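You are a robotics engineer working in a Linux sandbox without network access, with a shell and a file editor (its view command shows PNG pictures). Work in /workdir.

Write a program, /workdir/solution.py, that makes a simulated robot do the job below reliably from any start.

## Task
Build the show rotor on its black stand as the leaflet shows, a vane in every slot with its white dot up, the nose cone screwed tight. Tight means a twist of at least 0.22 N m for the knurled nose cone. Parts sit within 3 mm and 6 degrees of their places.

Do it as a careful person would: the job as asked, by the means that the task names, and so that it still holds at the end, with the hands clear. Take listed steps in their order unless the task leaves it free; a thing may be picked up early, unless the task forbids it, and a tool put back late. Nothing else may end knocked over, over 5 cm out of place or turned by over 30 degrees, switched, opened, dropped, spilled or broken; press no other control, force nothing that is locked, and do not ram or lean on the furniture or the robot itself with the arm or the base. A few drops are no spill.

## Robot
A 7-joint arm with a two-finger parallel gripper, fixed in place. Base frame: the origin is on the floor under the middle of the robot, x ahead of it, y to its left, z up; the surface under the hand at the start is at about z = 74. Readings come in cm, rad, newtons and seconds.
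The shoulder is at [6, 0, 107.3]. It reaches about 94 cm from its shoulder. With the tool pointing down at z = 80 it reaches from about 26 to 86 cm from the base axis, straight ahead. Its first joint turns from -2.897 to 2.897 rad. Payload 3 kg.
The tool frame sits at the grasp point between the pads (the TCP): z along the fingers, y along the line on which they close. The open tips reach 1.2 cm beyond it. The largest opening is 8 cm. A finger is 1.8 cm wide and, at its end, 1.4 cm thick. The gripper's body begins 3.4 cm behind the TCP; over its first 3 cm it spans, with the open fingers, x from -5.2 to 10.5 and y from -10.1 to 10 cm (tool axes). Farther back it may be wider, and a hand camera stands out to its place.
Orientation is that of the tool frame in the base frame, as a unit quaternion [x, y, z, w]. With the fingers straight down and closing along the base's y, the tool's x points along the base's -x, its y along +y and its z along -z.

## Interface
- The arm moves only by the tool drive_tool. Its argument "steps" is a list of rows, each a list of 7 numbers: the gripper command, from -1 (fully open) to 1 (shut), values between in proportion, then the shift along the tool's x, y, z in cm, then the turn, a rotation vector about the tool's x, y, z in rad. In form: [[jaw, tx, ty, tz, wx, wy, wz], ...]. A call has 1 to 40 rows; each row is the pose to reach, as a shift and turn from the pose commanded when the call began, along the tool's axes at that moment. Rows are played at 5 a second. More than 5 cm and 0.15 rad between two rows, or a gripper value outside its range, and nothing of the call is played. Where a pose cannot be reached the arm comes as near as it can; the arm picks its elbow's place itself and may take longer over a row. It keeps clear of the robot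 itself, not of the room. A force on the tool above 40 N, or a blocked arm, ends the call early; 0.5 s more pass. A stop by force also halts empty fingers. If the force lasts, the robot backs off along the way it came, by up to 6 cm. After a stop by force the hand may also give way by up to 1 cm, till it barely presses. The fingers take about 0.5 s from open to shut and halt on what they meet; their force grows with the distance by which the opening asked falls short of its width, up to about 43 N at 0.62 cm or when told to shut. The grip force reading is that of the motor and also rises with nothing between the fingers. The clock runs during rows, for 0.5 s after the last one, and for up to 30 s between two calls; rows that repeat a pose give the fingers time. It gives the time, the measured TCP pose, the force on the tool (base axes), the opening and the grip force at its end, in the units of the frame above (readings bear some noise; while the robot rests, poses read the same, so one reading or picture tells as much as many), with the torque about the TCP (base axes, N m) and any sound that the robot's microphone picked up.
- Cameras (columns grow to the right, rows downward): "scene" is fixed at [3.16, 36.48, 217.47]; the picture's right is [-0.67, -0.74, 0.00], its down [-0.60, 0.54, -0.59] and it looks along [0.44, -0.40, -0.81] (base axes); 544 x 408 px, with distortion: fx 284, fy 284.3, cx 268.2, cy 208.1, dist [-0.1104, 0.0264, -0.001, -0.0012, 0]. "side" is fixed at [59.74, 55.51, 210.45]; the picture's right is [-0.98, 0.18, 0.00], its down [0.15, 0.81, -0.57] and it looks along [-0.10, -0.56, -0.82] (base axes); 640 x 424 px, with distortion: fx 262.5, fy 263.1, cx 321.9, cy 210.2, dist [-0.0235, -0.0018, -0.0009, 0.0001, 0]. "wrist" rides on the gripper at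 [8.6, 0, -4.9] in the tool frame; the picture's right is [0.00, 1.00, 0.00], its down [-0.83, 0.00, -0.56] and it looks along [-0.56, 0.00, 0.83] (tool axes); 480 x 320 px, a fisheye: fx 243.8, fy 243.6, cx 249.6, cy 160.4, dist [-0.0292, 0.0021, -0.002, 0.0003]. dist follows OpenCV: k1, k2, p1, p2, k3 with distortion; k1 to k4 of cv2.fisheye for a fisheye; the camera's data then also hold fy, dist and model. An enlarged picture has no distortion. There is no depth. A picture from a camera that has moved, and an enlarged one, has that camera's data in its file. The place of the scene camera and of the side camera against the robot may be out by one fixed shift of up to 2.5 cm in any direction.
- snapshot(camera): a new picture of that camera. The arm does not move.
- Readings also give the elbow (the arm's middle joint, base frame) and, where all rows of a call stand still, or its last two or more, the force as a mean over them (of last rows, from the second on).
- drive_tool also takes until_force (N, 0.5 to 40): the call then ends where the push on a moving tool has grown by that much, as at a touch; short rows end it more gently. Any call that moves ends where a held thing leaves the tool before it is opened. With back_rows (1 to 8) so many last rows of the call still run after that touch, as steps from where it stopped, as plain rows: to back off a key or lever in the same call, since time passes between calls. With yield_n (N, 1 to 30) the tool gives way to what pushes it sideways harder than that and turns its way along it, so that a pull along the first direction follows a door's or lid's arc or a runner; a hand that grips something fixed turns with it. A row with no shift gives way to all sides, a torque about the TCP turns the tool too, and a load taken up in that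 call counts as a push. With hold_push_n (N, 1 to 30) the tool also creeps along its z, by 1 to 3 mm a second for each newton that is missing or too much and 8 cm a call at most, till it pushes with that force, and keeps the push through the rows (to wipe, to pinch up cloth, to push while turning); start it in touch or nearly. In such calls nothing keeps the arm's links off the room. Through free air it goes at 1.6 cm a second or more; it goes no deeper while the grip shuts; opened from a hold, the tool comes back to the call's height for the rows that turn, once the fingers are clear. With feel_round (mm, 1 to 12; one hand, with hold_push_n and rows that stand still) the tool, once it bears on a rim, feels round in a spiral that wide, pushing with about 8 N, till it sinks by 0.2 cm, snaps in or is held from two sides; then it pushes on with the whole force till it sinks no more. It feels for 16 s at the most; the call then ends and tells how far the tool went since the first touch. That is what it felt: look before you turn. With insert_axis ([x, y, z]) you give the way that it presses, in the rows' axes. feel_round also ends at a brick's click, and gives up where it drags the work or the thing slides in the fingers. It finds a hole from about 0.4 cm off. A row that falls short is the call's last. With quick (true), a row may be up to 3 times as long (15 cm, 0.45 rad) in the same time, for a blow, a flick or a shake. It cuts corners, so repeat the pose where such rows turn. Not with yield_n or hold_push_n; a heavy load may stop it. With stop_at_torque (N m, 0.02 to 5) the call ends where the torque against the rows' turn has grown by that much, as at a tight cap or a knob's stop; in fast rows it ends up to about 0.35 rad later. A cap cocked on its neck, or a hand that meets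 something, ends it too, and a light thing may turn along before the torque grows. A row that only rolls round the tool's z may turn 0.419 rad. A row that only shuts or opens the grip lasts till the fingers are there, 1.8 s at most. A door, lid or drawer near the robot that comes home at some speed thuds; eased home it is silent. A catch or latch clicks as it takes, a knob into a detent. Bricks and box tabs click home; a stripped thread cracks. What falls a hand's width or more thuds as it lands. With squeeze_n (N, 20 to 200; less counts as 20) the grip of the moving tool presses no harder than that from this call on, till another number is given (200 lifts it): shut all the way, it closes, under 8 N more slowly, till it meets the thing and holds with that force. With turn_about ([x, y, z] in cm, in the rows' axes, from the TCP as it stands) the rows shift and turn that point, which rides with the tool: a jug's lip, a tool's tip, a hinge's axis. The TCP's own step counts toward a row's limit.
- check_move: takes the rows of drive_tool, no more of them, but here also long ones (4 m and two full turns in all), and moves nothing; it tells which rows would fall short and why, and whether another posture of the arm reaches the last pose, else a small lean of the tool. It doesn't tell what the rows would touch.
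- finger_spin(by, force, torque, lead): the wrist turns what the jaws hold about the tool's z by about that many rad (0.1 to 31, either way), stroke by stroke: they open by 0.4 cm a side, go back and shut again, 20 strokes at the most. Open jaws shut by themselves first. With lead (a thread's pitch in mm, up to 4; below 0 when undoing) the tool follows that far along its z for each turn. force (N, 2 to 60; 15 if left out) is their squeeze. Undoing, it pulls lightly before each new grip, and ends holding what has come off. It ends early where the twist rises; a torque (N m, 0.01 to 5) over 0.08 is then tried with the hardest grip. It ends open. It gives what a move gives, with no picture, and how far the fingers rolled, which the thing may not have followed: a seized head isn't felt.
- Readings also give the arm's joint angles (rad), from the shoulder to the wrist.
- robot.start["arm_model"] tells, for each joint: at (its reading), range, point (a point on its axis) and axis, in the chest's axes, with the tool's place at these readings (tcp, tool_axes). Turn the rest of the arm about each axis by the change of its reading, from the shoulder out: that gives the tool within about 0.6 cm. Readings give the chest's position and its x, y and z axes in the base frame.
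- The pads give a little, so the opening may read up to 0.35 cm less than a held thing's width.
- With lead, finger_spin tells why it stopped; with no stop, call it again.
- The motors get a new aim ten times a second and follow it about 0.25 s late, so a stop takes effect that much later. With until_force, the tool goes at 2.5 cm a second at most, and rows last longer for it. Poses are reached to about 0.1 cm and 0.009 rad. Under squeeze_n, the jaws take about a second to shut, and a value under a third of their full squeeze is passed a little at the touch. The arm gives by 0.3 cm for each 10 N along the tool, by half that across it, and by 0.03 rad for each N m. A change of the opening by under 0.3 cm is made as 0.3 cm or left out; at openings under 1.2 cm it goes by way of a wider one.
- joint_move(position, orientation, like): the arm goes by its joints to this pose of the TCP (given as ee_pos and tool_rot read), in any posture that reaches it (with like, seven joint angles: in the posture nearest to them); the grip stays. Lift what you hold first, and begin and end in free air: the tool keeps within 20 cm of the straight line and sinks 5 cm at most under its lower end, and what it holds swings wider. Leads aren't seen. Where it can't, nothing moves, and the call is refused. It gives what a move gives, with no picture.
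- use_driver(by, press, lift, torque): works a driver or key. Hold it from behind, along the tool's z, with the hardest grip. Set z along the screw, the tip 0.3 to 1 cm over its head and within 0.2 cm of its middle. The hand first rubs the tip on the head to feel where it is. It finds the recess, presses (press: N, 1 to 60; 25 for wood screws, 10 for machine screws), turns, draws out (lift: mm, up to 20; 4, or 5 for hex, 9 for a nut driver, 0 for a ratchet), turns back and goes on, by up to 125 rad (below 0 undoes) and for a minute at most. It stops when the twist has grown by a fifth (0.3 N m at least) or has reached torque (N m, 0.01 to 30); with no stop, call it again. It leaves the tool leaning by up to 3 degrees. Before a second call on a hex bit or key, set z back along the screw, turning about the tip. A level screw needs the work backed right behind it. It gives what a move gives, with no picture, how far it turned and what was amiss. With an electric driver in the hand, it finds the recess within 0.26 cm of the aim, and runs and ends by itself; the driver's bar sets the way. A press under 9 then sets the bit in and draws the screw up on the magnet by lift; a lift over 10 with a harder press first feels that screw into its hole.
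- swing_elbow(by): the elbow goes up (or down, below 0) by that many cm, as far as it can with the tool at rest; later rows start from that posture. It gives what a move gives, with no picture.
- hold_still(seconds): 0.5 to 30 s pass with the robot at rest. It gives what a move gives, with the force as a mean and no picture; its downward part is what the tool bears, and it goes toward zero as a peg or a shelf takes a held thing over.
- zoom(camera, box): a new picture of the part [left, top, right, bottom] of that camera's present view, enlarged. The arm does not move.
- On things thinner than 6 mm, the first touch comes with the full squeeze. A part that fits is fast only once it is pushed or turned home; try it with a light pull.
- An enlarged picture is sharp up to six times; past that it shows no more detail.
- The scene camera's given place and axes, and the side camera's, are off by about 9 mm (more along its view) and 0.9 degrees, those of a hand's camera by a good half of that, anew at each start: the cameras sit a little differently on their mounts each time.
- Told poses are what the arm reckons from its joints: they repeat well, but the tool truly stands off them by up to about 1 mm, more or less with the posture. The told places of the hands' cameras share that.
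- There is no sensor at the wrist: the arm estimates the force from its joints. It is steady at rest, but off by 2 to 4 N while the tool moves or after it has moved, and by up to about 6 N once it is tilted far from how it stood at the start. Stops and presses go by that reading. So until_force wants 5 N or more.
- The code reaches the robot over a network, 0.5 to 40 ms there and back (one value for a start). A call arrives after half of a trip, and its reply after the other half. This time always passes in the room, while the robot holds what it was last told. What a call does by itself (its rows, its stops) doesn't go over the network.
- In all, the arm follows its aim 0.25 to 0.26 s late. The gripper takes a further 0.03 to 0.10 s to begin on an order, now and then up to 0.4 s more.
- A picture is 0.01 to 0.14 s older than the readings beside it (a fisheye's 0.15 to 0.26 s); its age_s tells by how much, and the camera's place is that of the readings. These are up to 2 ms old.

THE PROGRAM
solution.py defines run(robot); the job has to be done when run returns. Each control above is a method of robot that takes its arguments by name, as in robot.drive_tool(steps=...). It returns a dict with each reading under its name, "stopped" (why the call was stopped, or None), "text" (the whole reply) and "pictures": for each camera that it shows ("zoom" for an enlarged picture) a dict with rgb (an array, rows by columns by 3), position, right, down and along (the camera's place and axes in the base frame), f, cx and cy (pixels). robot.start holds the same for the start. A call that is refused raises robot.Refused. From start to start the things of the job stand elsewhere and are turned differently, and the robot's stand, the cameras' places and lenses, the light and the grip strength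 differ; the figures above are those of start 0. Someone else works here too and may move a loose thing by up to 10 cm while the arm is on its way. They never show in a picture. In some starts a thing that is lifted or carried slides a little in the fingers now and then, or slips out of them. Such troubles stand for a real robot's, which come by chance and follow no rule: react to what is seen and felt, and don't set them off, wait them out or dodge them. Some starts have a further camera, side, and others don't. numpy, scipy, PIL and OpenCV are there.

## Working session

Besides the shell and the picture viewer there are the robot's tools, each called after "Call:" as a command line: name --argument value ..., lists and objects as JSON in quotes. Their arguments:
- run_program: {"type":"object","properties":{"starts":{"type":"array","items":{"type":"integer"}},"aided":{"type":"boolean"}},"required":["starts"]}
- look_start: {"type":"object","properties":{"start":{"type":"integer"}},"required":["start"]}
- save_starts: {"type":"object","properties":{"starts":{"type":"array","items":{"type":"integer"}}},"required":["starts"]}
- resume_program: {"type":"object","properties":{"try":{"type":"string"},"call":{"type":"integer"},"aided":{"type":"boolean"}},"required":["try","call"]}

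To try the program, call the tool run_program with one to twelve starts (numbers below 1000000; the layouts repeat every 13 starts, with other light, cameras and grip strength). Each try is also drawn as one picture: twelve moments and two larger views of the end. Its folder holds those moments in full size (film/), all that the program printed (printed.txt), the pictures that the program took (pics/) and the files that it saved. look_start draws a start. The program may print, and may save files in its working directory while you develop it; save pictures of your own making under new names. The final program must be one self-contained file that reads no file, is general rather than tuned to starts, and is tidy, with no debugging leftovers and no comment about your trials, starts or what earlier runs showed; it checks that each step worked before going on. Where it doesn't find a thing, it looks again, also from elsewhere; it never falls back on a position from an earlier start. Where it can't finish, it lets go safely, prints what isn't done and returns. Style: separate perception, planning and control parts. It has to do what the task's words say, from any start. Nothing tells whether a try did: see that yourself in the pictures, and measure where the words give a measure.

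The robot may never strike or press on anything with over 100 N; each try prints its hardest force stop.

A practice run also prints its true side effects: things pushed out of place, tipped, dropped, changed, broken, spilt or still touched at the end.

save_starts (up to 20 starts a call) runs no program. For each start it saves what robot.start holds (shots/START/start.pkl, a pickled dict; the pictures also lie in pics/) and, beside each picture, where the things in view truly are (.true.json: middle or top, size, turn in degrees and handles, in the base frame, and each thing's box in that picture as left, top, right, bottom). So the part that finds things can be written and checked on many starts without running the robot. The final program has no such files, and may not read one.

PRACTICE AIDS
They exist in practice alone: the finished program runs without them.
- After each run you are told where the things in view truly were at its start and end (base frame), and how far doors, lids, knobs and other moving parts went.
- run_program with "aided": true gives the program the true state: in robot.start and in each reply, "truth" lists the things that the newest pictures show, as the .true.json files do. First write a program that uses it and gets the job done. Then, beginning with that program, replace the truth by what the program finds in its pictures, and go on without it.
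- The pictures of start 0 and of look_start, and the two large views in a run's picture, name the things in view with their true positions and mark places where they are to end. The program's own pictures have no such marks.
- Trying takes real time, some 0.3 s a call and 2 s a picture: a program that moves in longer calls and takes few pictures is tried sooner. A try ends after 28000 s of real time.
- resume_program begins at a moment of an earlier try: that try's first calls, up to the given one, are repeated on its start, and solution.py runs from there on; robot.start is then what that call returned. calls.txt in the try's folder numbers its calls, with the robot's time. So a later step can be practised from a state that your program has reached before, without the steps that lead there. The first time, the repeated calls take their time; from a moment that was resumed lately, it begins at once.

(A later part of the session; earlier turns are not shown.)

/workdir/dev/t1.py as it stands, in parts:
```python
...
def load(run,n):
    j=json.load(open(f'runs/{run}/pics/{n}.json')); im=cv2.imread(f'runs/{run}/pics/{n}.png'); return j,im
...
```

Call:
run_program --starts '[1,2,3,4,5,6,7,8,9,10,11,12]' --aided true

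```text
start 1: the program ran to its end; ended at 14 s after 15 calls; force stops 0; side effects: none; picture: runs/007_start1/film.png
truly, at the start (base frame, cm): slotted rotor disc middle [24.7, 50.1, 76.1], turned -26.0 degrees; locking plate middle [45.9, 32.2, 75.0], turned -12.0 degrees; rotor vane middle [39.2, 55.2, 75.2], turned 27.0 degrees; rotor vane middle [38.9, 41.5, 75.2], turned 67.0 degrees; rotor vane middle [56.7, 62.1, 75.2], turned 50.0 degrees; rotor vane middle [27.4, 62.9, 75.2], turned -124.0 degrees; rotor vane middle [31.0, 79.1, 75.2], turned -60.0 degrees; rotor vane middle [66.3, 43.9, 75.4], turned -47.0 degrees; rotor vane middle [63.3, 15.1, 75.2], turned 166.0 degrees; rotor vane middle [84.0, 21.8, 75.2], turned -105.0 degrees; rotor vane middle [53.1, 54.7, 75.2], turned 99.0 degrees; rotor vane middle [56.9, 26.5, 75.2], turned 48.0 degrees; knurled nose cone middle [52.1, 19.5, 76.1], turned -31.0 degrees; vane holder middle [69.3, 33.9, 74.7], turned -76.0 degrees
truly, at the end (base frame, cm): slotted rotor disc middle [24.7, 50.1, 76.1], turned -26.0 degrees; locking plate middle [45.9, 32.2, 75.0], turned -12.0 degrees; rotor vane middle [39.2, 55.2, 75.2], turned 27.0 degrees; rotor vane middle [38.9, 41.5, 75.2], turned 67.0 degrees; rotor vane middle [56.7, 62.1, 75.2], turned 50.0 degrees; rotor vane middle [27.4, 62.9, 75.2], turned -124.0 degrees; rotor vane middle [31.0, 79.1, 75.2], turned -60.0 degrees; rotor vane middle [66.3, 43.9, 75.4], turned -47.0 degrees; rotor vane middle [63.3, 15.1, 75.2], turned 166.0 degrees; rotor vane middle [84.0, 21.8, 75.2], turned -105.0 degrees; rotor vane middle [53.1, 54.7, 75.2], turned 99.0 degrees; rotor vane middle [56.9, 26.5, 75.2], turned 48.0 degrees;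 knurled nose cone middle [52.1, 19.5, 76.1], turned -31.0 degrees
[ True] True [ 0.572 -0.216 -0.031  1.946 -0.005  1.613  0.003]
[ True] True [ 0.271 -0.04  -0.056  1.768 -0.059  1.497 -0.567]
[ True] True [ 0.768 -0.314  0.019  2.058  0.003  1.499 -0.003]
[ True] True [ 1.292 -0.038  0.075  1.766  0.056  1.499  0.571]

start 2: the program ran to its end; ended at 12 s after 15 calls; force stops 0; side effects: none; picture: runs/007_start2/film.png
truly, at the start (base frame, cm): slotted rotor disc middle [49.9, 44.6, 76.1], turned 106.0 degrees; locking plate middle [43.3, 10.9, 75.0], turned -177.0 degrees; rotor vane middle [54.4, 6.7, 75.2], turned -33.0 degrees; rotor vane middle [75.3, 47.5, 75.2], turned -109.0 degrees; rotor vane middle [67.0, 18.6, 75.2], turned 147.0 degrees; rotor vane middle [64.8, 51.4, 74.9], turned 143.0 degrees; rotor vane middle [56.6, 26.2, 75.2], turned -5.0 degrees; rotor vane middle [71.0, 10.0, 75.2], turned -90.0 degrees; rotor vane middle [54.3, -3.7, 75.2], turned 94.0 degrees; rotor vane middle [63.6, -23.8, 75.2], turned 83.0 degrees; rotor vane middle [63.3, -3.6, 75.5], turned 135.0 degrees; rotor vane middle [67.7, -12.5, 75.5], turned 64.0 degrees; knurled nose cone middle [46.7, -14.8, 76.1], turned -124.0 degrees
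truly, at the end (base frame, cm): slotted rotor disc middle [49.9, 44.6, 76.1], turned 106.0 degrees; locking plate middle [43.3, 10.9, 75.0], turned -177.0 degrees; rotor vane middle [54.4, 6.7, 75.2], turned -33.0 degrees; rotor vane middle [75.3, 47.5, 75.2], turned -109.0 degrees; rotor vane middle [67.0, 18.6, 75.2], turned 147.0 degrees; rotor vane middle [64.8, 51.4, 74.9], turned 143.0 degrees; rotor vane middle [56.6, 26.2, 75.2], turned -5.0 degrees; rotor vane middle [71.0, 10.0, 75.2], turned -90.0 degrees; rotor vane middle [54.3, -3.7, 75.2], turned 94.0 degrees; rotor vane middle [63.6, -23.8, 75.2], turned 83.0 degrees; rotor vane middle [63.3, -3.6, 75.5], turned 135.0 degrees; rotor vane middle [67.7, -12.5, 75.5], turned 64.0 degrees; knurled nose cone middle [46.7, -14.8, 76.1], turned -124.0 degrees
[ True] True [-0.051 -0.216 -0.01   1.944 -0.002  1.614 -0.002]
[ True] True [-0.419 -0.038 -0.017  1.766 -0.052  1.501 -0.569]
[ True] True [ 0.131 -0.314  0.009  2.058  0.005  1.499 -0.007]
[ True] True [ 0.67  -0.038  0.049  1.765  0.056  1.499  0.571]

start 3: the program ran to its end; ended at 14 s after 15 calls; force stops 0; side effects: none; picture: runs/007_start3/film.png
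truly, at the start (base frame, cm): slotted rotor disc middle [41.6, 30.1, 76.1], turned 66.0 degrees; locking plate middle [48.0, -3.4, 75.0], turned 35.0 degrees; rotor vane middle [78.4, 49.5, 75.2], turned -74.0 degrees; rotor vane middle [66.5, 30.6, 75.6], turned 132.0 degrees; rotor vane middle [66.9, 36.0, 75.6], turned 180.0 degrees; rotor vane middle [57.6, 27.4, 75.2], turned 155.0 degrees; rotor vane middle [57.9, 44.5, 75.2], turned -52.0 degrees; rotor vane middle [67.7, 5.1, 75.2], turned 157.0 degrees; rotor vane middle [58.1, -10.8, 75.2], turned 87.0 degrees; rotor vane middle [68.1, 16.9, 75.2], turned -55.0 degrees; rotor vane middle [81.0, -10.3, 75.2], turned -9.0 degrees; rotor vane middle [49.2, -15.1, 75.2], turned -1.0 degrees; knurled nose cone middle [69.5, -22.5, 76.1], turned 17.0 degrees
truly, at the end (base frame, cm): slotted rotor disc middle [41.6, 30.1, 76.1], turned 66.0 degrees; locking plate middle [48.0, -3.4, 75.0], turned 35.0 degrees; rotor vane middle [78.4, 49.5, 75.2], turned -74.0 degrees; rotor vane middle [66.5, 30.6, 75.6], turned 132.0 degrees; rotor vane middle [66.9, 36.0, 75.6], turned 180.0 degrees; rotor vane middle [57.6, 27.4, 75.2], turned 155.0 degrees; rotor vane middle [57.9, 44.5, 75.2], turned -52.0 degrees; rotor vane middle [67.7, 5.1, 75.2], turned 157.0 degrees; rotor vane middle [58.1, -10.8, 75.2], turned 87.0 degrees; rotor vane middle [68.1, 16.9, 75.2], turned -55.0 degrees; rotor vane middle [81.0, -10.3, 75.2], turned -9.0 degrees; rotor vane middle [49.2, -15.1, 75.2], turned -1.0 degrees; knurled nose cone middle [69.5, -22.5, 76.1], turned 17.0 degrees
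[ True] True [ 1.223 -0.218  0.007  1.948  0.     1.609  0.   ]
[ True] True [-0.093 -0.038 -0.133  1.765 -0.059  1.501 -0.567]
[ True] True [ 0.333 -0.314  0.012  2.058  0.007  1.499 -0.003]
[ True] True [ 0.843 -0.042  0.084  1.77   0.058  1.497  0.571]

start 4: the program ran to its end; ended at 12 s after 15 calls; force stops 0; side effects: none; picture: runs/007_start4/film.png
truly, at the start (base frame, cm): slotted rotor disc middle [49.8, 55.3, 76.1], turned 172.0 degrees; locking plate middle [55.8, 35.1, 75.0], turned -88.0 degrees; rotor vane middle [74.4, 39.2, 75.2], turned 80.0 degrees; rotor vane middle [74.7, 25.6, 75.2], turned -112.0 degrees; rotor vane middle [75.5, 55.9, 75.2], turned 66.0 degrees; rotor vane middle [65.2, 36.8, 75.6], turned -52.0 degrees; rotor vane middle [63.4, 24.6, 75.2], turned 129.0 degrees; rotor vane middle [73.6, 1.4, 75.2], turned -137.0 degrees; rotor vane middle [66.5, -15.4, 75.2], turned -101.0 degrees; rotor vane middle [55.2, 0.7, 75.2], turned -57.0 degrees; rotor vane middle [60.9, -4.9, 75.4], turned 100.0 degrees; rotor vane middle [75.1, 10.9, 75.2], turned -87.0 degrees; knurled nose cone middle [47.5, 22.1, 76.1], turned -129.0 degrees; vane holder middle [65.9, 2.4, 74.7], turned -92.0 degrees
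truly, at the end (base frame, cm): slotted rotor disc middle [49.8, 55.3, 76.1], turned 172.0 degrees; locking plate middle [55.8, 35.1, 75.0], turned -88.0 degrees; rotor vane middle [74.4, 39.2, 75.2], turned 80.0 degrees; rotor vane middle [74.7, 25.6, 75.2], turned -112.0 degrees; rotor vane middle [75.5, 55.9, 75.2], turned 66.0 degrees; rotor vane middle [65.2, 36.8, 75.6], turned -52.0 degrees; rotor vane middle [63.4, 24.6, 75.2], turned 129.0 degrees; rotor vane middle [73.6, 1.4, 75.2], turned -137.0 degrees; rotor vane middle [66.5, -15.4, 75.2], turned -101.0 degrees; rotor vane middle [55.2, 0.7, 75.2], turned -57.0 degrees; rotor vane middle [60.9, -4.9, 75.4], turned 100.0 degrees; rotor vane middle [75.1, 10.9, 75.2], turned -87.0 degrees; knurled nose cone middle [47.5, 22.1, 76.1], turned -129.0 degrees
[ True] True [-0.038 -0.216 -0.024  1.946 -0.003  1.613  0.002]
[ True] True [-0.243 -0.04  -0.063  1.768 -0.061  1.497 -0.571]
[ True] True [ 0.258 -0.316  0.01   2.059  0.003  1.496  0.   ]
[ True] True [ 0.77  -0.042  0.079  1.772  0.056  1.494  0.572]

start 5: the program ran to its end; ended at 13 s after 15 calls; force stops 0; side effects: none; picture: runs/007_start5/film.png
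truly, at the start (base frame, cm): slotted rotor disc middle [35.7, 22.9, 76.1], turned -97.0 degrees; locking plate middle [48.1, -1.0, 75.0], turned 118.0 degrees; rotor vane middle [72.1, 24.9, 75.2], turned 12.0 degrees; rotor vane middle [58.1, 50.4, 75.2], turned 0.0 degrees; rotor vane middle [73.8, 10.7, 75.2], turned 99.0 degrees; rotor vane middle [44.9, 11.4, 75.2], turned -180.0 degrees; rotor vane middle [59.1, 60.8, 75.2], turned 35.0 degrees; rotor vane middle [63.3, -20.8, 75.2], turned -166.0 degrees; rotor vane middle [57.6, -12.4, 75.2], turned 0.0 degrees; rotor vane middle [74.7, -2.6, 75.2], turned -100.0 degrees; rotor vane middle [66.2, 13.7, 75.2], turned -124.0 degrees; rotor vane middle [72.0, -19.6, 75.2], turned -34.0 degrees; knurled nose cone middle [46.1, -11.6, 76.1], turned -172.0 degrees; vane holder middle [67.4, -4.0, 74.7], turned -90.0 degrees
truly, at the end (base frame, cm): slotted rotor disc middle [35.7, 22.9, 76.1], turned -97.0 degrees; locking plate middle [48.1, -1.0, 75.0], turned 118.0 degrees; rotor vane middle [72.1, 24.9, 75.2], turned 12.0 degrees; rotor vane middle [58.1, 50.4, 75.2], turned 0.0 degrees; rotor vane middle [73.8, 10.7, 75.2], turned 99.0 degrees; rotor vane middle [44.9, 11.4, 75.2], turned -180.0 degrees; rotor vane middle [59.1, 60.8, 75.2], turned 35.0 degrees; rotor vane middle [63.3, -20.8, 75.2], turned -166.0 degrees; rotor vane middle [57.6, -12.4, 75.2], turned 0.0 degrees; rotor vane middle [74.7, -2.6, 75.2], turned -100.0 degrees; rotor vane middle [66.2, 13.7, 75.2], turned -124.0 degrees; rotor vane middle [72.0, -19.6, 75.2], turned -34.0 degrees; knurled nose cone middle [46.1, -11.6, 76.1], turned -172.0 degrees
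[ True] True [ 0.003 -0.216 -0.014  1.944 -0.002  1.611  0.002]
[ True] True [-0.33  -0.042 -0.061  1.772 -0.056  1.496 -0.571]
[ True] True [ 1.800e-01 -3.160e-01  5.000e-03  2.058e+00  2.000e-03  1.497e+00
 -2.000e-03]
[ True] True [ 0.693 -0.04   0.07   1.768  0.058  1.496  0.569]

start 6: the program ran to its end; ended at 11 s after 15 calls; force stops 0; side effects: none; picture: runs/007_start6/film.png
truly, at the start (base frame, cm): slotted rotor disc middle [53.2, 42.8, 76.1], turned -134.0 degrees; locking plate middle [46.6, 7.5, 75.0], turned -115.0 degrees; rotor vane middle [67.5, 48.8, 75.2], turned -125.0 degrees; rotor vane middle [81.7, 43.1, 75.2], turned 65.0 degrees; rotor vane middle [67.9, 18.3, 75.2], turned 16.0 degrees; rotor vane middle [53.8, 29.8, 75.2], turned -171.0 degrees; rotor vane middle [66.0, 27.7, 75.6], turned 179.0 degrees; rotor vane middle [46.2, 23.2, 75.2], turned 51.0 degrees; rotor vane middle [33.1, 7.8, 75.2], turned -179.0 degrees; rotor vane middle [55.4, -13.4, 75.2], turned -42.0 degrees; rotor vane middle [44.2, -22.9, 75.2], turned -53.0 degrees; rotor vane middle [68.8, 10.4, 75.2], turned -52.0 degrees; knurled nose cone middle [41.8, -13.0, 76.1], turned -11.0 degrees; vane holder middle [67.4, -4.0, 74.7], turned -90.0 degrees
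truly, at the end (base frame, cm): slotted rotor disc middle [53.2, 42.8, 76.1], turned -134.0 degrees; locking plate middle [46.6, 7.5, 75.0], turned -115.0 degrees; rotor vane middle [67.5, 48.8, 75.2], turned -125.0 degrees; rotor vane middle [81.7, 43.1, 75.2], turned 65.0 degrees; rotor vane middle [67.9, 18.3, 75.2], turned 16.0 degrees; rotor vane middle [53.8, 29.8, 75.2], turned -171.0 degrees; rotor vane middle [66.0, 27.7, 75.6], turned 179.0 degrees; rotor vane middle [46.2, 23.2, 75.2], turned 51.0 degrees; rotor vane middle [33.1, 7.8, 75.2], turned -179.0 degrees; rotor vane middle [55.4, -13.4, 75.2], turned -42.0 degrees; rotor vane middle [44.2, -22.9, 75.2], turned -53.0 degrees; rotor vane middle [68.8, 10.4, 75.2], turned -52.0 degrees; knurled nose cone middle [41.8, -13.0, 76.1], turned -11.0 degrees
[ True] True [-0.295 -0.218  0.007  1.948  0.003  1.609 -0.005]
[ True] True [-0.23  -0.04   0.014  1.768 -0.054  1.497 -0.571]
[ True] True [ 0.351 -0.314  0.01   2.056  0.003  1.499  0.   ]
[ True] True [ 0.867 -0.04   0.072  1.768  0.058  1.499  0.571]

start 7: the program ran to its end; ended at 11 s after 15 calls; force stops 0; side effects: none; picture: runs/007_start7/film.png
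truly, at the start (base frame, cm): slotted rotor disc middle [55.6, -6.3, 76.1], turned -94.0 degrees; locking plate middle [63.6, -59.1, 75.0], turned 3.0 degrees; rotor vane middle [78.3, 16.4, 75.2], turned -161.0 degrees; rotor vane middle [84.5, 8.8, 75.2], turned 93.0 degrees; rotor vane middle [73.4, -21.5, 75.2], turned -33.0 degrees; rotor vane middle [53.2, -17.2, 75.2], turned -57.0 degrees; rotor vane middle [71.9, -6.2, 75.6], turned 180.0 degrees; rotor vane middle [55.1, -29.2, 75.2], turned 15.0 degrees; rotor vane middle [65.8, -35.2, 75.2], turned -85.0 degrees; rotor vane middle [48.4, -38.3, 75.2], turned 134.0 degrees; rotor vane middle [57.3, -36.4, 75.2], turned 71.0 degrees; rotor vane middle [79.1, -34.5, 75.2], turned -81.0 degrees; knurled nose cone middle [48.4, -52.3, 76.1], turned 145.0 degrees
truly, at the end (base frame, cm): slotted rotor disc middle [55.6, -6.3, 76.1], turned -94.0 degrees; locking plate middle [63.6, -59.1, 75.0], turned 3.0 degrees; rotor vane middle [78.3, 16.4, 75.2], turned -161.0 degrees; rotor vane middle [84.5, 8.8, 75.2], turned 93.0 degrees; rotor vane middle [73.4, -21.5, 75.2], turned -33.0 degrees; rotor vane middle [53.2, -17.2, 75.2], turned -57.0 degrees; rotor vane middle [71.9, -6.2, 75.6], turned 180.0 degrees; rotor vane middle [55.1, -29.2, 75.2], turned 15.0 degrees; rotor vane middle [65.8, -35.2, 75.2], turned -85.0 degrees; rotor vane middle [48.4, -38.3, 75.2], turned 134.0 degrees; rotor vane middle [57.3, -36.4, 75.2], turned 71.0 degrees; rotor vane middle [79.1, -34.5, 75.2], turned -81.0 degrees; knurled nose cone middle [48.4, -52.3, 76.1], turned 145.0 degrees
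[ True] True [-0.899 -0.215 -0.033  1.943 -0.01   1.614  0.005]
[ True] True [-0.874 -0.04  -0.087  1.768 -0.056  1.496 -0.567]
[ True] True [-3.860e-01 -3.160e-01  2.000e-03  2.059e+00  2.000e-03  1.497e+00
  0.000e+00]
[ True] True [ 0.143 -0.042  0.051  1.77   0.058  1.494  0.572]

start 8: the program ran to its end; ended at 12 s after 15 calls; force stops 0; side effects: none; picture: runs/007_start8/film.png
truly, at the start (base frame, cm): slotted rotor disc middle [79.8, 7.5, 76.1], turned 90.0 degrees; locking plate middle [50.5, -7.0, 75.0], turned 100.0 degrees; rotor vane middle [56.5, 12.6, 75.2], turned -18.0 degrees; rotor vane middle [75.5, 39.5, 75.6], turned 84.0 degrees; rotor vane middle [82.1, 17.6, 75.2], turned -135.0 degrees; rotor vane middle [52.4, 22.7, 75.2], turned 11.0 degrees; rotor vane middle [66.3, 16.6, 75.2], turned -60.0 degrees; rotor vane middle [81.6, -30.4, 75.2], turned 1.0 degrees; rotor vane middle [70.6, -0.7, 75.2], turned 45.0 degrees; rotor vane middle [58.0, -30.4, 75.2], turned 41.0 degrees; rotor vane middle [76.5, -16.7, 75.6], turned 92.0 degrees; rotor vane middle [62.2, -7.9, 75.2], turned 98.0 degrees; knurled nose cone middle [70.3, -16.1, 76.1], turned -143.0 degrees
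truly, at the end (base frame, cm): slotted rotor disc middle [79.8, 7.5, 76.1], turned 90.0 degrees; locking plate middle [50.5, -7.0, 75.0], turned 100.0 degrees; rotor vane middle [56.5, 12.6, 75.2], turned -18.0 degrees; rotor vane middle [75.5, 39.5, 75.6], turned 84.0 degrees; rotor vane middle [82.1, 17.6, 75.2], turned -135.0 degrees; rotor vane middle [52.4, 22.7, 75.2], turned 11.0 degrees; rotor vane middle [66.3, 16.6, 75.2], turned -60.0 degrees; rotor vane middle [81.6, -30.4, 75.2], turned 1.0 degrees; rotor vane middle [70.6, -0.7, 75.2], turned 45.0 degrees; rotor vane middle [58.0, -30.4, 75.2], turned 41.0 degrees; rotor vane middle [76.5, -16.7, 75.6], turned 92.0 degrees; rotor vane middle [62.2, -7.9, 75.2], turned 98.0 degrees; knurled nose cone middle [70.3, -16.1, 76.1], turned -143.0 degrees
[ True] True [-0.648 -0.218 -0.024  1.948 -0.002  1.609  0.002]
[ True] True [-0.518 -0.038  0.033  1.766 -0.052  1.501 -0.574]
[ True] True [ 8.400e-02 -3.180e-01  9.000e-03  2.061e+00  2.000e-03  1.494e+00
 -2.000e-03]
[ True] True [ 0.611 -0.042  0.063  1.77   0.056  1.496  0.572]

start 9: the program ran to its end; ended at 13 s after 15 calls; force stops 0; side effects: none; picture: runs/007_start9/film.png
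truly, at the start (base frame, cm): slotted rotor disc middle [52.0, 22.0, 76.1], turned 12.0 degrees; locking plate middle [62.3, -40.2, 75.0], turned 69.0 degrees; rotor vane middle [82.7, 21.5, 75.2], turned -77.0 degrees; rotor vane middle [63.3, 30.2, 75.2], turned -32.0 degrees; rotor vane middle [68.7, 7.4, 75.2], turned -11.0 degrees; rotor vane middle [61.6, 21.8, 75.2], turned -112.0 degrees; rotor vane middle [57.6, 7.2, 75.2], turned 42.0 degrees; rotor vane middle [60.9, -15.2, 75.2], turned -135.0 degrees; rotor vane middle [57.7, -26.4, 75.2], turned 72.0 degrees; rotor vane middle [44.2, -26.0, 75.2], turned -107.0 degrees; rotor vane middle [69.2, -13.9, 75.4], turned 135.0 degrees; rotor vane middle [73.0, -34.5, 75.2], turned -166.0 degrees; knurled nose cone middle [71.4, -1.6, 76.1], turned -68.0 degrees
truly, at the end (base frame, cm): slotted rotor disc middle [52.0, 22.0, 76.1], turned 12.0 degrees; locking plate middle [62.3, -40.2, 75.0], turned 69.0 degrees; rotor vane middle [82.7, 21.5, 75.2], turned -77.0 degrees; rotor vane middle [63.3, 30.2, 75.2], turned -32.0 degrees; rotor vane middle [68.7, 7.4, 75.2], turned -11.0 degrees; rotor vane middle [61.6, 21.8, 75.2], turned -112.0 degrees; rotor vane middle [57.6, 7.2, 75.2], turned 42.0 degrees; rotor vane middle [60.9, -15.2, 75.2], turned -135.0 degrees; rotor vane middle [57.7, -26.4, 75.2], turned 72.0 degrees; rotor vane middle [44.2, -26.0, 75.2], turned -107.0 degrees; rotor vane middle [69.2, -13.9, 75.4], turned 135.0 degrees; rotor vane middle [73.0, -34.5, 75.2], turned -166.0 degrees; knurled nose cone middle [71.4, -1.6, 76.1], turned -68.0 degrees
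[ True] True [ 0.721 -0.218 -0.021  1.948 -0.002  1.609  0.007]
[ True] True [-0.532 -0.04  -0.101  1.766 -0.061  1.497 -0.572]
[ True] True [-6.300e-02 -3.160e-01  3.000e-03  2.058e+00  2.000e-03  1.499e+00
 -5.000e-03]
[ True] True [ 0.449 -0.042  0.066  1.77   0.058  1.497  0.565]

start 10: the program ran to its end; ended at 16 s after 15 calls; force stops 0; side effects: none; picture: runs/007_start10/film.png
truly, at the start (base frame, cm): slotted rotor disc middle [35.3, 48.1, 76.1], turned 148.0 degrees; locking plate middle [49.5, 28.7, 75.0], turned -25.0 degrees; rotor vane middle [46.8, 72.0, 74.9], turned 124.0 degrees; rotor vane middle [58.9, 57.7, 75.2], turned 161.0 degrees; rotor vane middle [44.7, 52.2, 75.2], turned -36.0 degrees; rotor vane middle [35.1, 81.7, 75.2], turned 112.0 degrees; rotor vane middle [24.0, 50.1, 75.2], turned -113.0 degrees; rotor vane middle [82.8, 27.5, 75.2], turned -74.0 degrees; rotor vane middle [73.6, 25.7, 75.2], turned -149.0 degrees; rotor vane middle [63.2, 49.9, 75.3], turned 58.0 degrees; rotor vane middle [84.7, 41.3, 75.2], turned 75.0 degrees; rotor vane middle [60.6, 19.5, 75.2], turned -145.0 degrees; knurled nose cone middle [66.7, 29.4, 76.1], turned -99.0 degrees
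truly, at the end (base frame, cm): slotted rotor disc middle [35.3, 48.1, 76.1], turned 148.0 degrees; locking plate middle [49.5, 28.7, 75.0], turned -25.0 degrees; rotor vane middle [46.8, 72.0, 74.9], turned 124.0 degrees; rotor vane middle [58.9, 57.7, 75.2], turned 161.0 degrees; rotor vane middle [44.7, 52.2, 75.2], turned -36.0 degrees; rotor vane middle [35.1, 81.7, 75.2], turned 112.0 degrees; rotor vane middle [24.0, 50.1, 75.2], turned -113.0 degrees; rotor vane middle [82.8, 27.5, 75.2], turned -74.0 degrees; rotor vane middle [73.6, 25.7, 75.2], turned -149.0 degrees; rotor vane middle [63.2, 49.9, 75.3], turned 58.0 degrees; rotor vane middle [84.7, 41.3, 75.2], turned 75.0 degrees; rotor vane middle [60.6, 19.5, 75.2], turned -145.0 degrees; knurled nose cone middle [66.7, 29.4, 76.1], turned -99.0 degrees
[ True] True [ 1.607 -0.218  0.052  1.946  0.009  1.611 -0.007]
[ True] True [ 0.251 -0.044 -0.077  1.772 -0.061  1.494 -0.567]
[ True] True [ 7.520e-01 -3.160e-01 -2.000e-03  2.058e+00 -3.000e-03  1.499e+00
  3.000e-03]
[ True] True [ 1.237 -0.038  0.089  1.768  0.056  1.499  0.571]

start 11: the program ran to its end; ended at 12 s after 15 calls; force stops 0; side effects: none; picture: runs/007_start11/film.png
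truly, at the start (base frame, cm): slotted rotor disc middle [52.7, 44.3, 76.1], turned 176.0 degrees; locking plate middle [43.3, 8.3, 75.0], turned 13.0 degrees; rotor vane middle [69.7, 21.3, 75.2], turned 108.0 degrees; rotor vane middle [76.8, 50.5, 75.2], turned 63.0 degrees; rotor vane middle [65.0, 50.1, 75.2], turned 33.0 degrees; rotor vane middle [51.9, 23.3, 75.2], turned -19.0 degrees; rotor vane middle [50.9, 30.2, 75.2], turned 138.0 degrees; rotor vane middle [57.5, -6.8, 75.2], turned 4.0 degrees; rotor vane middle [49.8, -19.6, 75.2], turned -112.0 degrees; rotor vane middle [70.7, -21.3, 75.2], turned 161.0 degrees; rotor vane middle [44.7, -2.0, 75.2], turned 8.0 degrees; rotor vane middle [79.3, -5.8, 75.2], turned 63.0 degrees; knurled nose cone middle [46.4, -9.6, 76.1], turned -166.0 degrees
truly, at the end (base frame, cm): slotted rotor disc middle [52.7, 44.3, 76.1], turned 176.0 degrees; locking plate middle [43.3, 8.3, 75.0], turned 13.0 degrees; rotor vane middle [69.7, 21.3, 75.2], turned 108.0 degrees; rotor vane middle [76.8, 50.5, 75.2], turned 63.0 degrees; rotor vane middle [65.0, 50.1, 75.2], turned 33.0 degrees; rotor vane middle [51.9, 23.3, 75.2], turned -19.0 degrees; rotor vane middle [50.9, 30.2, 75.2], turned 138.0 degrees; rotor vane middle [57.5, -6.8, 75.2], turned 4.0 degrees; rotor vane middle [49.8, -19.6, 75.2], turned -112.0 degrees; rotor vane middle [70.7, -21.3, 75.2], turned 161.0 degrees; rotor vane middle [44.7, -2.0, 75.2], turned 8.0 degrees; rotor vane middle [79.3, -5.8, 75.2], turned 63.0 degrees; knurled nose cone middle [46.4, -9.6, 76.1], turned -166.0 degrees
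[ True] True [ 0.449 -0.216 -0.003  1.946 -0.002  1.613  0.002]
[ True] True [-0.319 -0.038 -0.084  1.766 -0.059  1.497 -0.569]
[ True] True [ 1.640e-01 -3.120e-01  9.000e-03  2.054e+00  0.000e+00  1.499e+00
 -2.000e-03]
[ True] True [ 0.679 -0.038  0.07   1.766  0.056  1.499  0.571]

start 12: the program ran to its end; ended at 12 s after 15 calls; force stops 0; side effects: none; picture: runs/007_start12/film.png
truly, at the start (base frame, cm): slotted rotor disc middle [55.2, 54.1, 76.1], turned 148.0 degrees; locking plate middle [45.4, 0.6, 75.0], turned 23.0 degrees; rotor vane middle [78.2, 28.8, 75.2], turned -36.0 degrees; rotor vane middle [47.5, 35.5, 75.2], turned 117.0 degrees; rotor vane middle [60.7, 36.9, 75.2], turned -132.0 degrees; rotor vane middle [70.8, 21.7, 75.2], turned -3.0 degrees; rotor vane middle [58.1, 17.5, 75.2], turned -35.0 degrees; rotor vane middle [48.1, 19.0, 75.2], turned -121.0 degrees; rotor vane middle [70.0, 28.7, 75.2], turned -106.0 degrees; rotor vane middle [80.2, 15.3, 75.2], turned -86.0 degrees; rotor vane middle [67.0, 0.9, 75.3], turned 104.0 degrees; rotor vane middle [71.0, -11.9, 75.2], turned 131.0 degrees; knurled nose cone middle [80.9, -1.8, 76.1], turned 86.0 degrees
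truly, at the end (base frame, cm): slotted rotor disc middle [55.2, 54.1, 76.1], turned 148.0 degrees; locking plate middle [45.4, 0.6, 75.0], turned 23.0 degrees; rotor vane middle [78.2, 28.8, 75.2], turned -36.0 degrees; rotor vane middle [47.5, 35.5, 75.2], turned 117.0 degrees; rotor vane middle [60.7, 36.9, 75.2], turned -132.0 degrees; rotor vane middle [70.8, 21.7, 75.2], turned -3.0 degrees; rotor vane middle [58.1, 17.5, 75.2], turned -35.0 degrees; rotor vane middle [48.1, 19.0, 75.2], turned -121.0 degrees; rotor vane middle [70.0, 28.7, 75.2], turned -106.0 degrees; rotor vane middle [80.2, 15.3, 75.2], turned -86.0 degrees; rotor vane middle [67.0, 0.9, 75.3], turned 104.0 degrees; rotor vane middle [71.0, -11.9, 75.2], turned 131.0 degrees; knurled nose cone middle [80.9, -1.8, 76.1], turned 86.0 degrees
[ True] True [-0.129 -0.218 -0.01   1.946 -0.003  1.613  0.003]
[ True] True [-0.159 -0.04  -0.103  1.768 -0.054  1.499 -0.569]
[ True] True [ 3.050e-01 -3.160e-01  7.000e-03  2.059e+00  3.000e-03  1.497e+00
 -2.000e-03]
[ True] True [ 0.829 -0.042  0.061  1.77   0.058  1.496  0.571]
```

```bash
cd /workdir
cat > dev/t7.py <<'EOF'
import pickle,numpy as np,cv2,sys
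def ortho(w,z,x0=15,x1=105,y0=-65,y1=90,s=0.25):
    X,Y=np.meshgrid(np.arange(x1,x0,-s),np.arange(y1,y0,-s),indexing='ij'); P=np.stack([X,Y,np.full_like(X,z)],-1)-w['position']
    d=P@w['along']; u=w['cx']+w['f']*(P@w['right'])/d; v=w['cy']+w['f']*(P@w['down'])/d
    return cv2.remap(w['rgb'][...,::-1].copy(),u.astype('f4'),v.astype('f4'),cv2.INTER_LINEAR)
out=[]
for s in (4,9,10):
    D=pickle.load(open(f'runs/007_start{s}/log.pkl','rb')); L=[l['pic'] for l in D['log']]
    print([ (round(l['f']),l['cx'],l['cy']) for l in L[:3]], [(t['name'][:12],t['centre'],t['size'],t['yaw']) for t in D['truth'] if t['name'] in('show rotor leaflet','vane holder')])
    row=[]
    for k in (1,3,5):
        a,b=ortho(L[k],74),ortho(L[k+1],74); row.append(np.where(a.max(2,keepdims=True)>0,a,b))
    out.append(np.hstack(row))
cv2.imwrite('v.png',np.vstack(out))
for s in range(1,13):
    D=pickle.load(open(f'runs/007_start{s}/log.pkl','rb')); print(s,[(t['name'][:6],t['centre'],t['yaw']) for t in D['truth'] if t['name'] in('show rotor leaflet','vane holder')])
EOF
python3 dev/t7.py
```

```text
[(198, 238.9, 318.3), (307, 456.6, 375.7), (306, 21.7, 375.6)] []
[(198, 238.9, 318.3), (307, 456.6, 375.7), (306, 21.7, 375.6)] []
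[(198, 238.9, 318.3), (307, 456.6, 375.7), (306, 21.7, 375.6)] []
1 []
2 []
3 []
4 []
5 []
6 []
7 []
8 []
9 []
10 []
11 []
12 []
```

View /workdir/v.png

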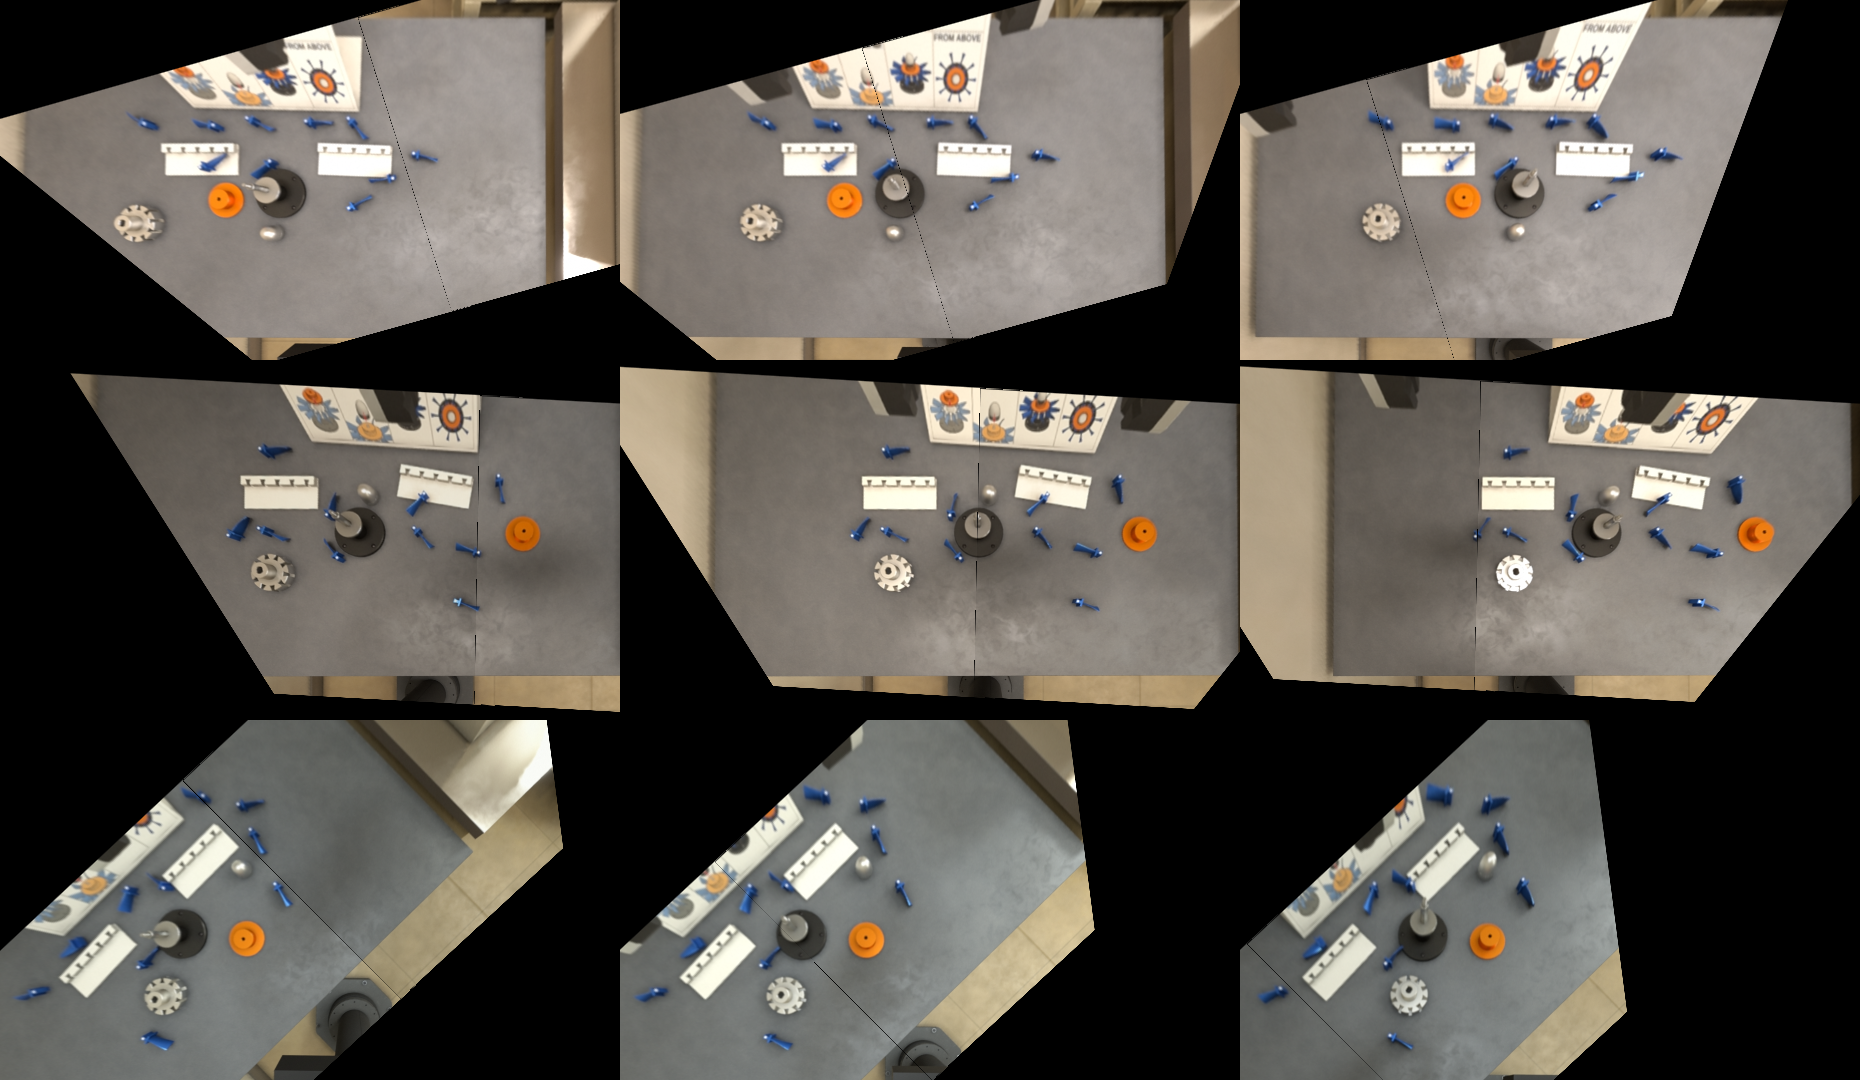

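```bash
cd /workdir && ls -la . src dev runs | head -100
```

```text
.:
total 4928
drwxr-xr-x  8 agent agent    4096 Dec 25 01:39 .
drwxr-xr-x 22 root  root     4096 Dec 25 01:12 ..
drwxr-xr-x  2 agent agent    4096 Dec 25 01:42 dev
drwxr-xr-x  2 agent agent    4096 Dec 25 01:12 pics
drwxr-xr-x 19 agent agent    4096 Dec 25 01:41 runs
drwxr-xr-x 15 agent agent    4096 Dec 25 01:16 shots
-rw-r--r--  1 agent agent    9926 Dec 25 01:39 solution.py
drwxr-xr-x  2 agent agent    4096 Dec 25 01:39 src
drwxr-xr-x  3 agent agent    4096 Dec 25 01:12 start0
-rw-r--r--  1 agent agent 1719978 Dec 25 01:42 v.png
-rw-r--r--  1 agent agent 3273492 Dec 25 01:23 v2.png

dev:
total 80
drwxr-xr-x 2 agent agent  4096 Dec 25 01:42 .
drwxr-xr-x 8 agent agent  4096 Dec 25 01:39 ..
-rw-r--r-- 1 agent agent  4418 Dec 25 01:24 base.py
-rw-r--r-- 1 agent agent   176 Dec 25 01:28 cal0.npy
-rw-r--r-- 1 agent agent   568 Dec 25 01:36 geo.py
-rw-r--r-- 1 agent agent  2484 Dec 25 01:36 kin.py
-rw-r--r-- 1 agent agent 10613 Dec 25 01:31 meas.py
-rw-r--r-- 1 agent agent   695 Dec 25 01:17 mont.py
-rw-r--r-- 1 agent agent  1294 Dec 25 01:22 t1.py
-rw-r--r-- 1 agent agent   681 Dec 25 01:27 t2.py
-rw-r--r-- 1 agent agent  3120 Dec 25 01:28 t3.py
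-rw-r--r-- 1 agent agent   489 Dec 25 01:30 t4.py
-rw-r--r-- 1 agent agent  1803 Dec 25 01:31 t5.py
-rw-r--r-- 1 agent agent  1369 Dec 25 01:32 t6.py
-rw-r--r-- 1 agent agent  1094 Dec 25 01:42 t7.py
-rw-r--r-- 1 agent agent  1126 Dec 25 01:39 tail_survey.py
-rw-r--r-- 1 agent agent   784 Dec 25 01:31 vanepar.pkl

runs:
total 76
drwxr-xr-x 19 agent agent 4096 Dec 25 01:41 .
drwxr-xr-x  8 agent agent 4096 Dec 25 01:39 ..
drwxr-xr-x  4 agent agent 4096 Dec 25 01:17 002_start0
drwxr-xr-x  4 agent agent 4096 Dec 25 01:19 003_start0
drwxr-xr-x  4 agent agent 4096 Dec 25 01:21 004_start0
drwxr-xr-x  4 agent agent 4096 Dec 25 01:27 005_start0
drwxr-xr-x  4 agent agent 4096 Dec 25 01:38 006_start13
drwxr-xr-x  4 agent agent 4096 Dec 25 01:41 007_start1
drwxr-xr-x  4 agent agent 4096 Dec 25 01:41 007_start10
drwxr-xr-x  4 agent agent 4096 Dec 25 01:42 007_start11
drwxr-xr-x  4 agent agent 4096 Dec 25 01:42 007_start12
drwxr-xr-x  4 agent agent 4096 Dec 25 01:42 007_start2
drwxr-xr-x  4 agent agent 4096 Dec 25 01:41 007_start3
drwxr-xr-x  4 agent agent 4096 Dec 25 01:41 007_start4
drwxr-xr-x  4 agent agent 4096 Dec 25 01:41 007_start5
drwxr-xr-x  4 agent agent 4096 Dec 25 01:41 007_start6
drwxr-xr-x  4 agent agent 4096 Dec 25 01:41 007_start7
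drwxr-xr-x  4 agent agent 4096 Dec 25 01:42 007_start8
drwxr-xr-x  4 agent agent 4096 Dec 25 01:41 007_start9

src:
total 16
drwxr-xr-x 2 agent agent 4096 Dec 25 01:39 .
drwxr-xr-x 8 agent agent 4096 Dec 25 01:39 ..
-rw-r--r-- 1 agent agent 3384 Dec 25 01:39 p1_geometry.py
-rw-r--r-- 1 agent agent 2932 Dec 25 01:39 p5_control.py
```

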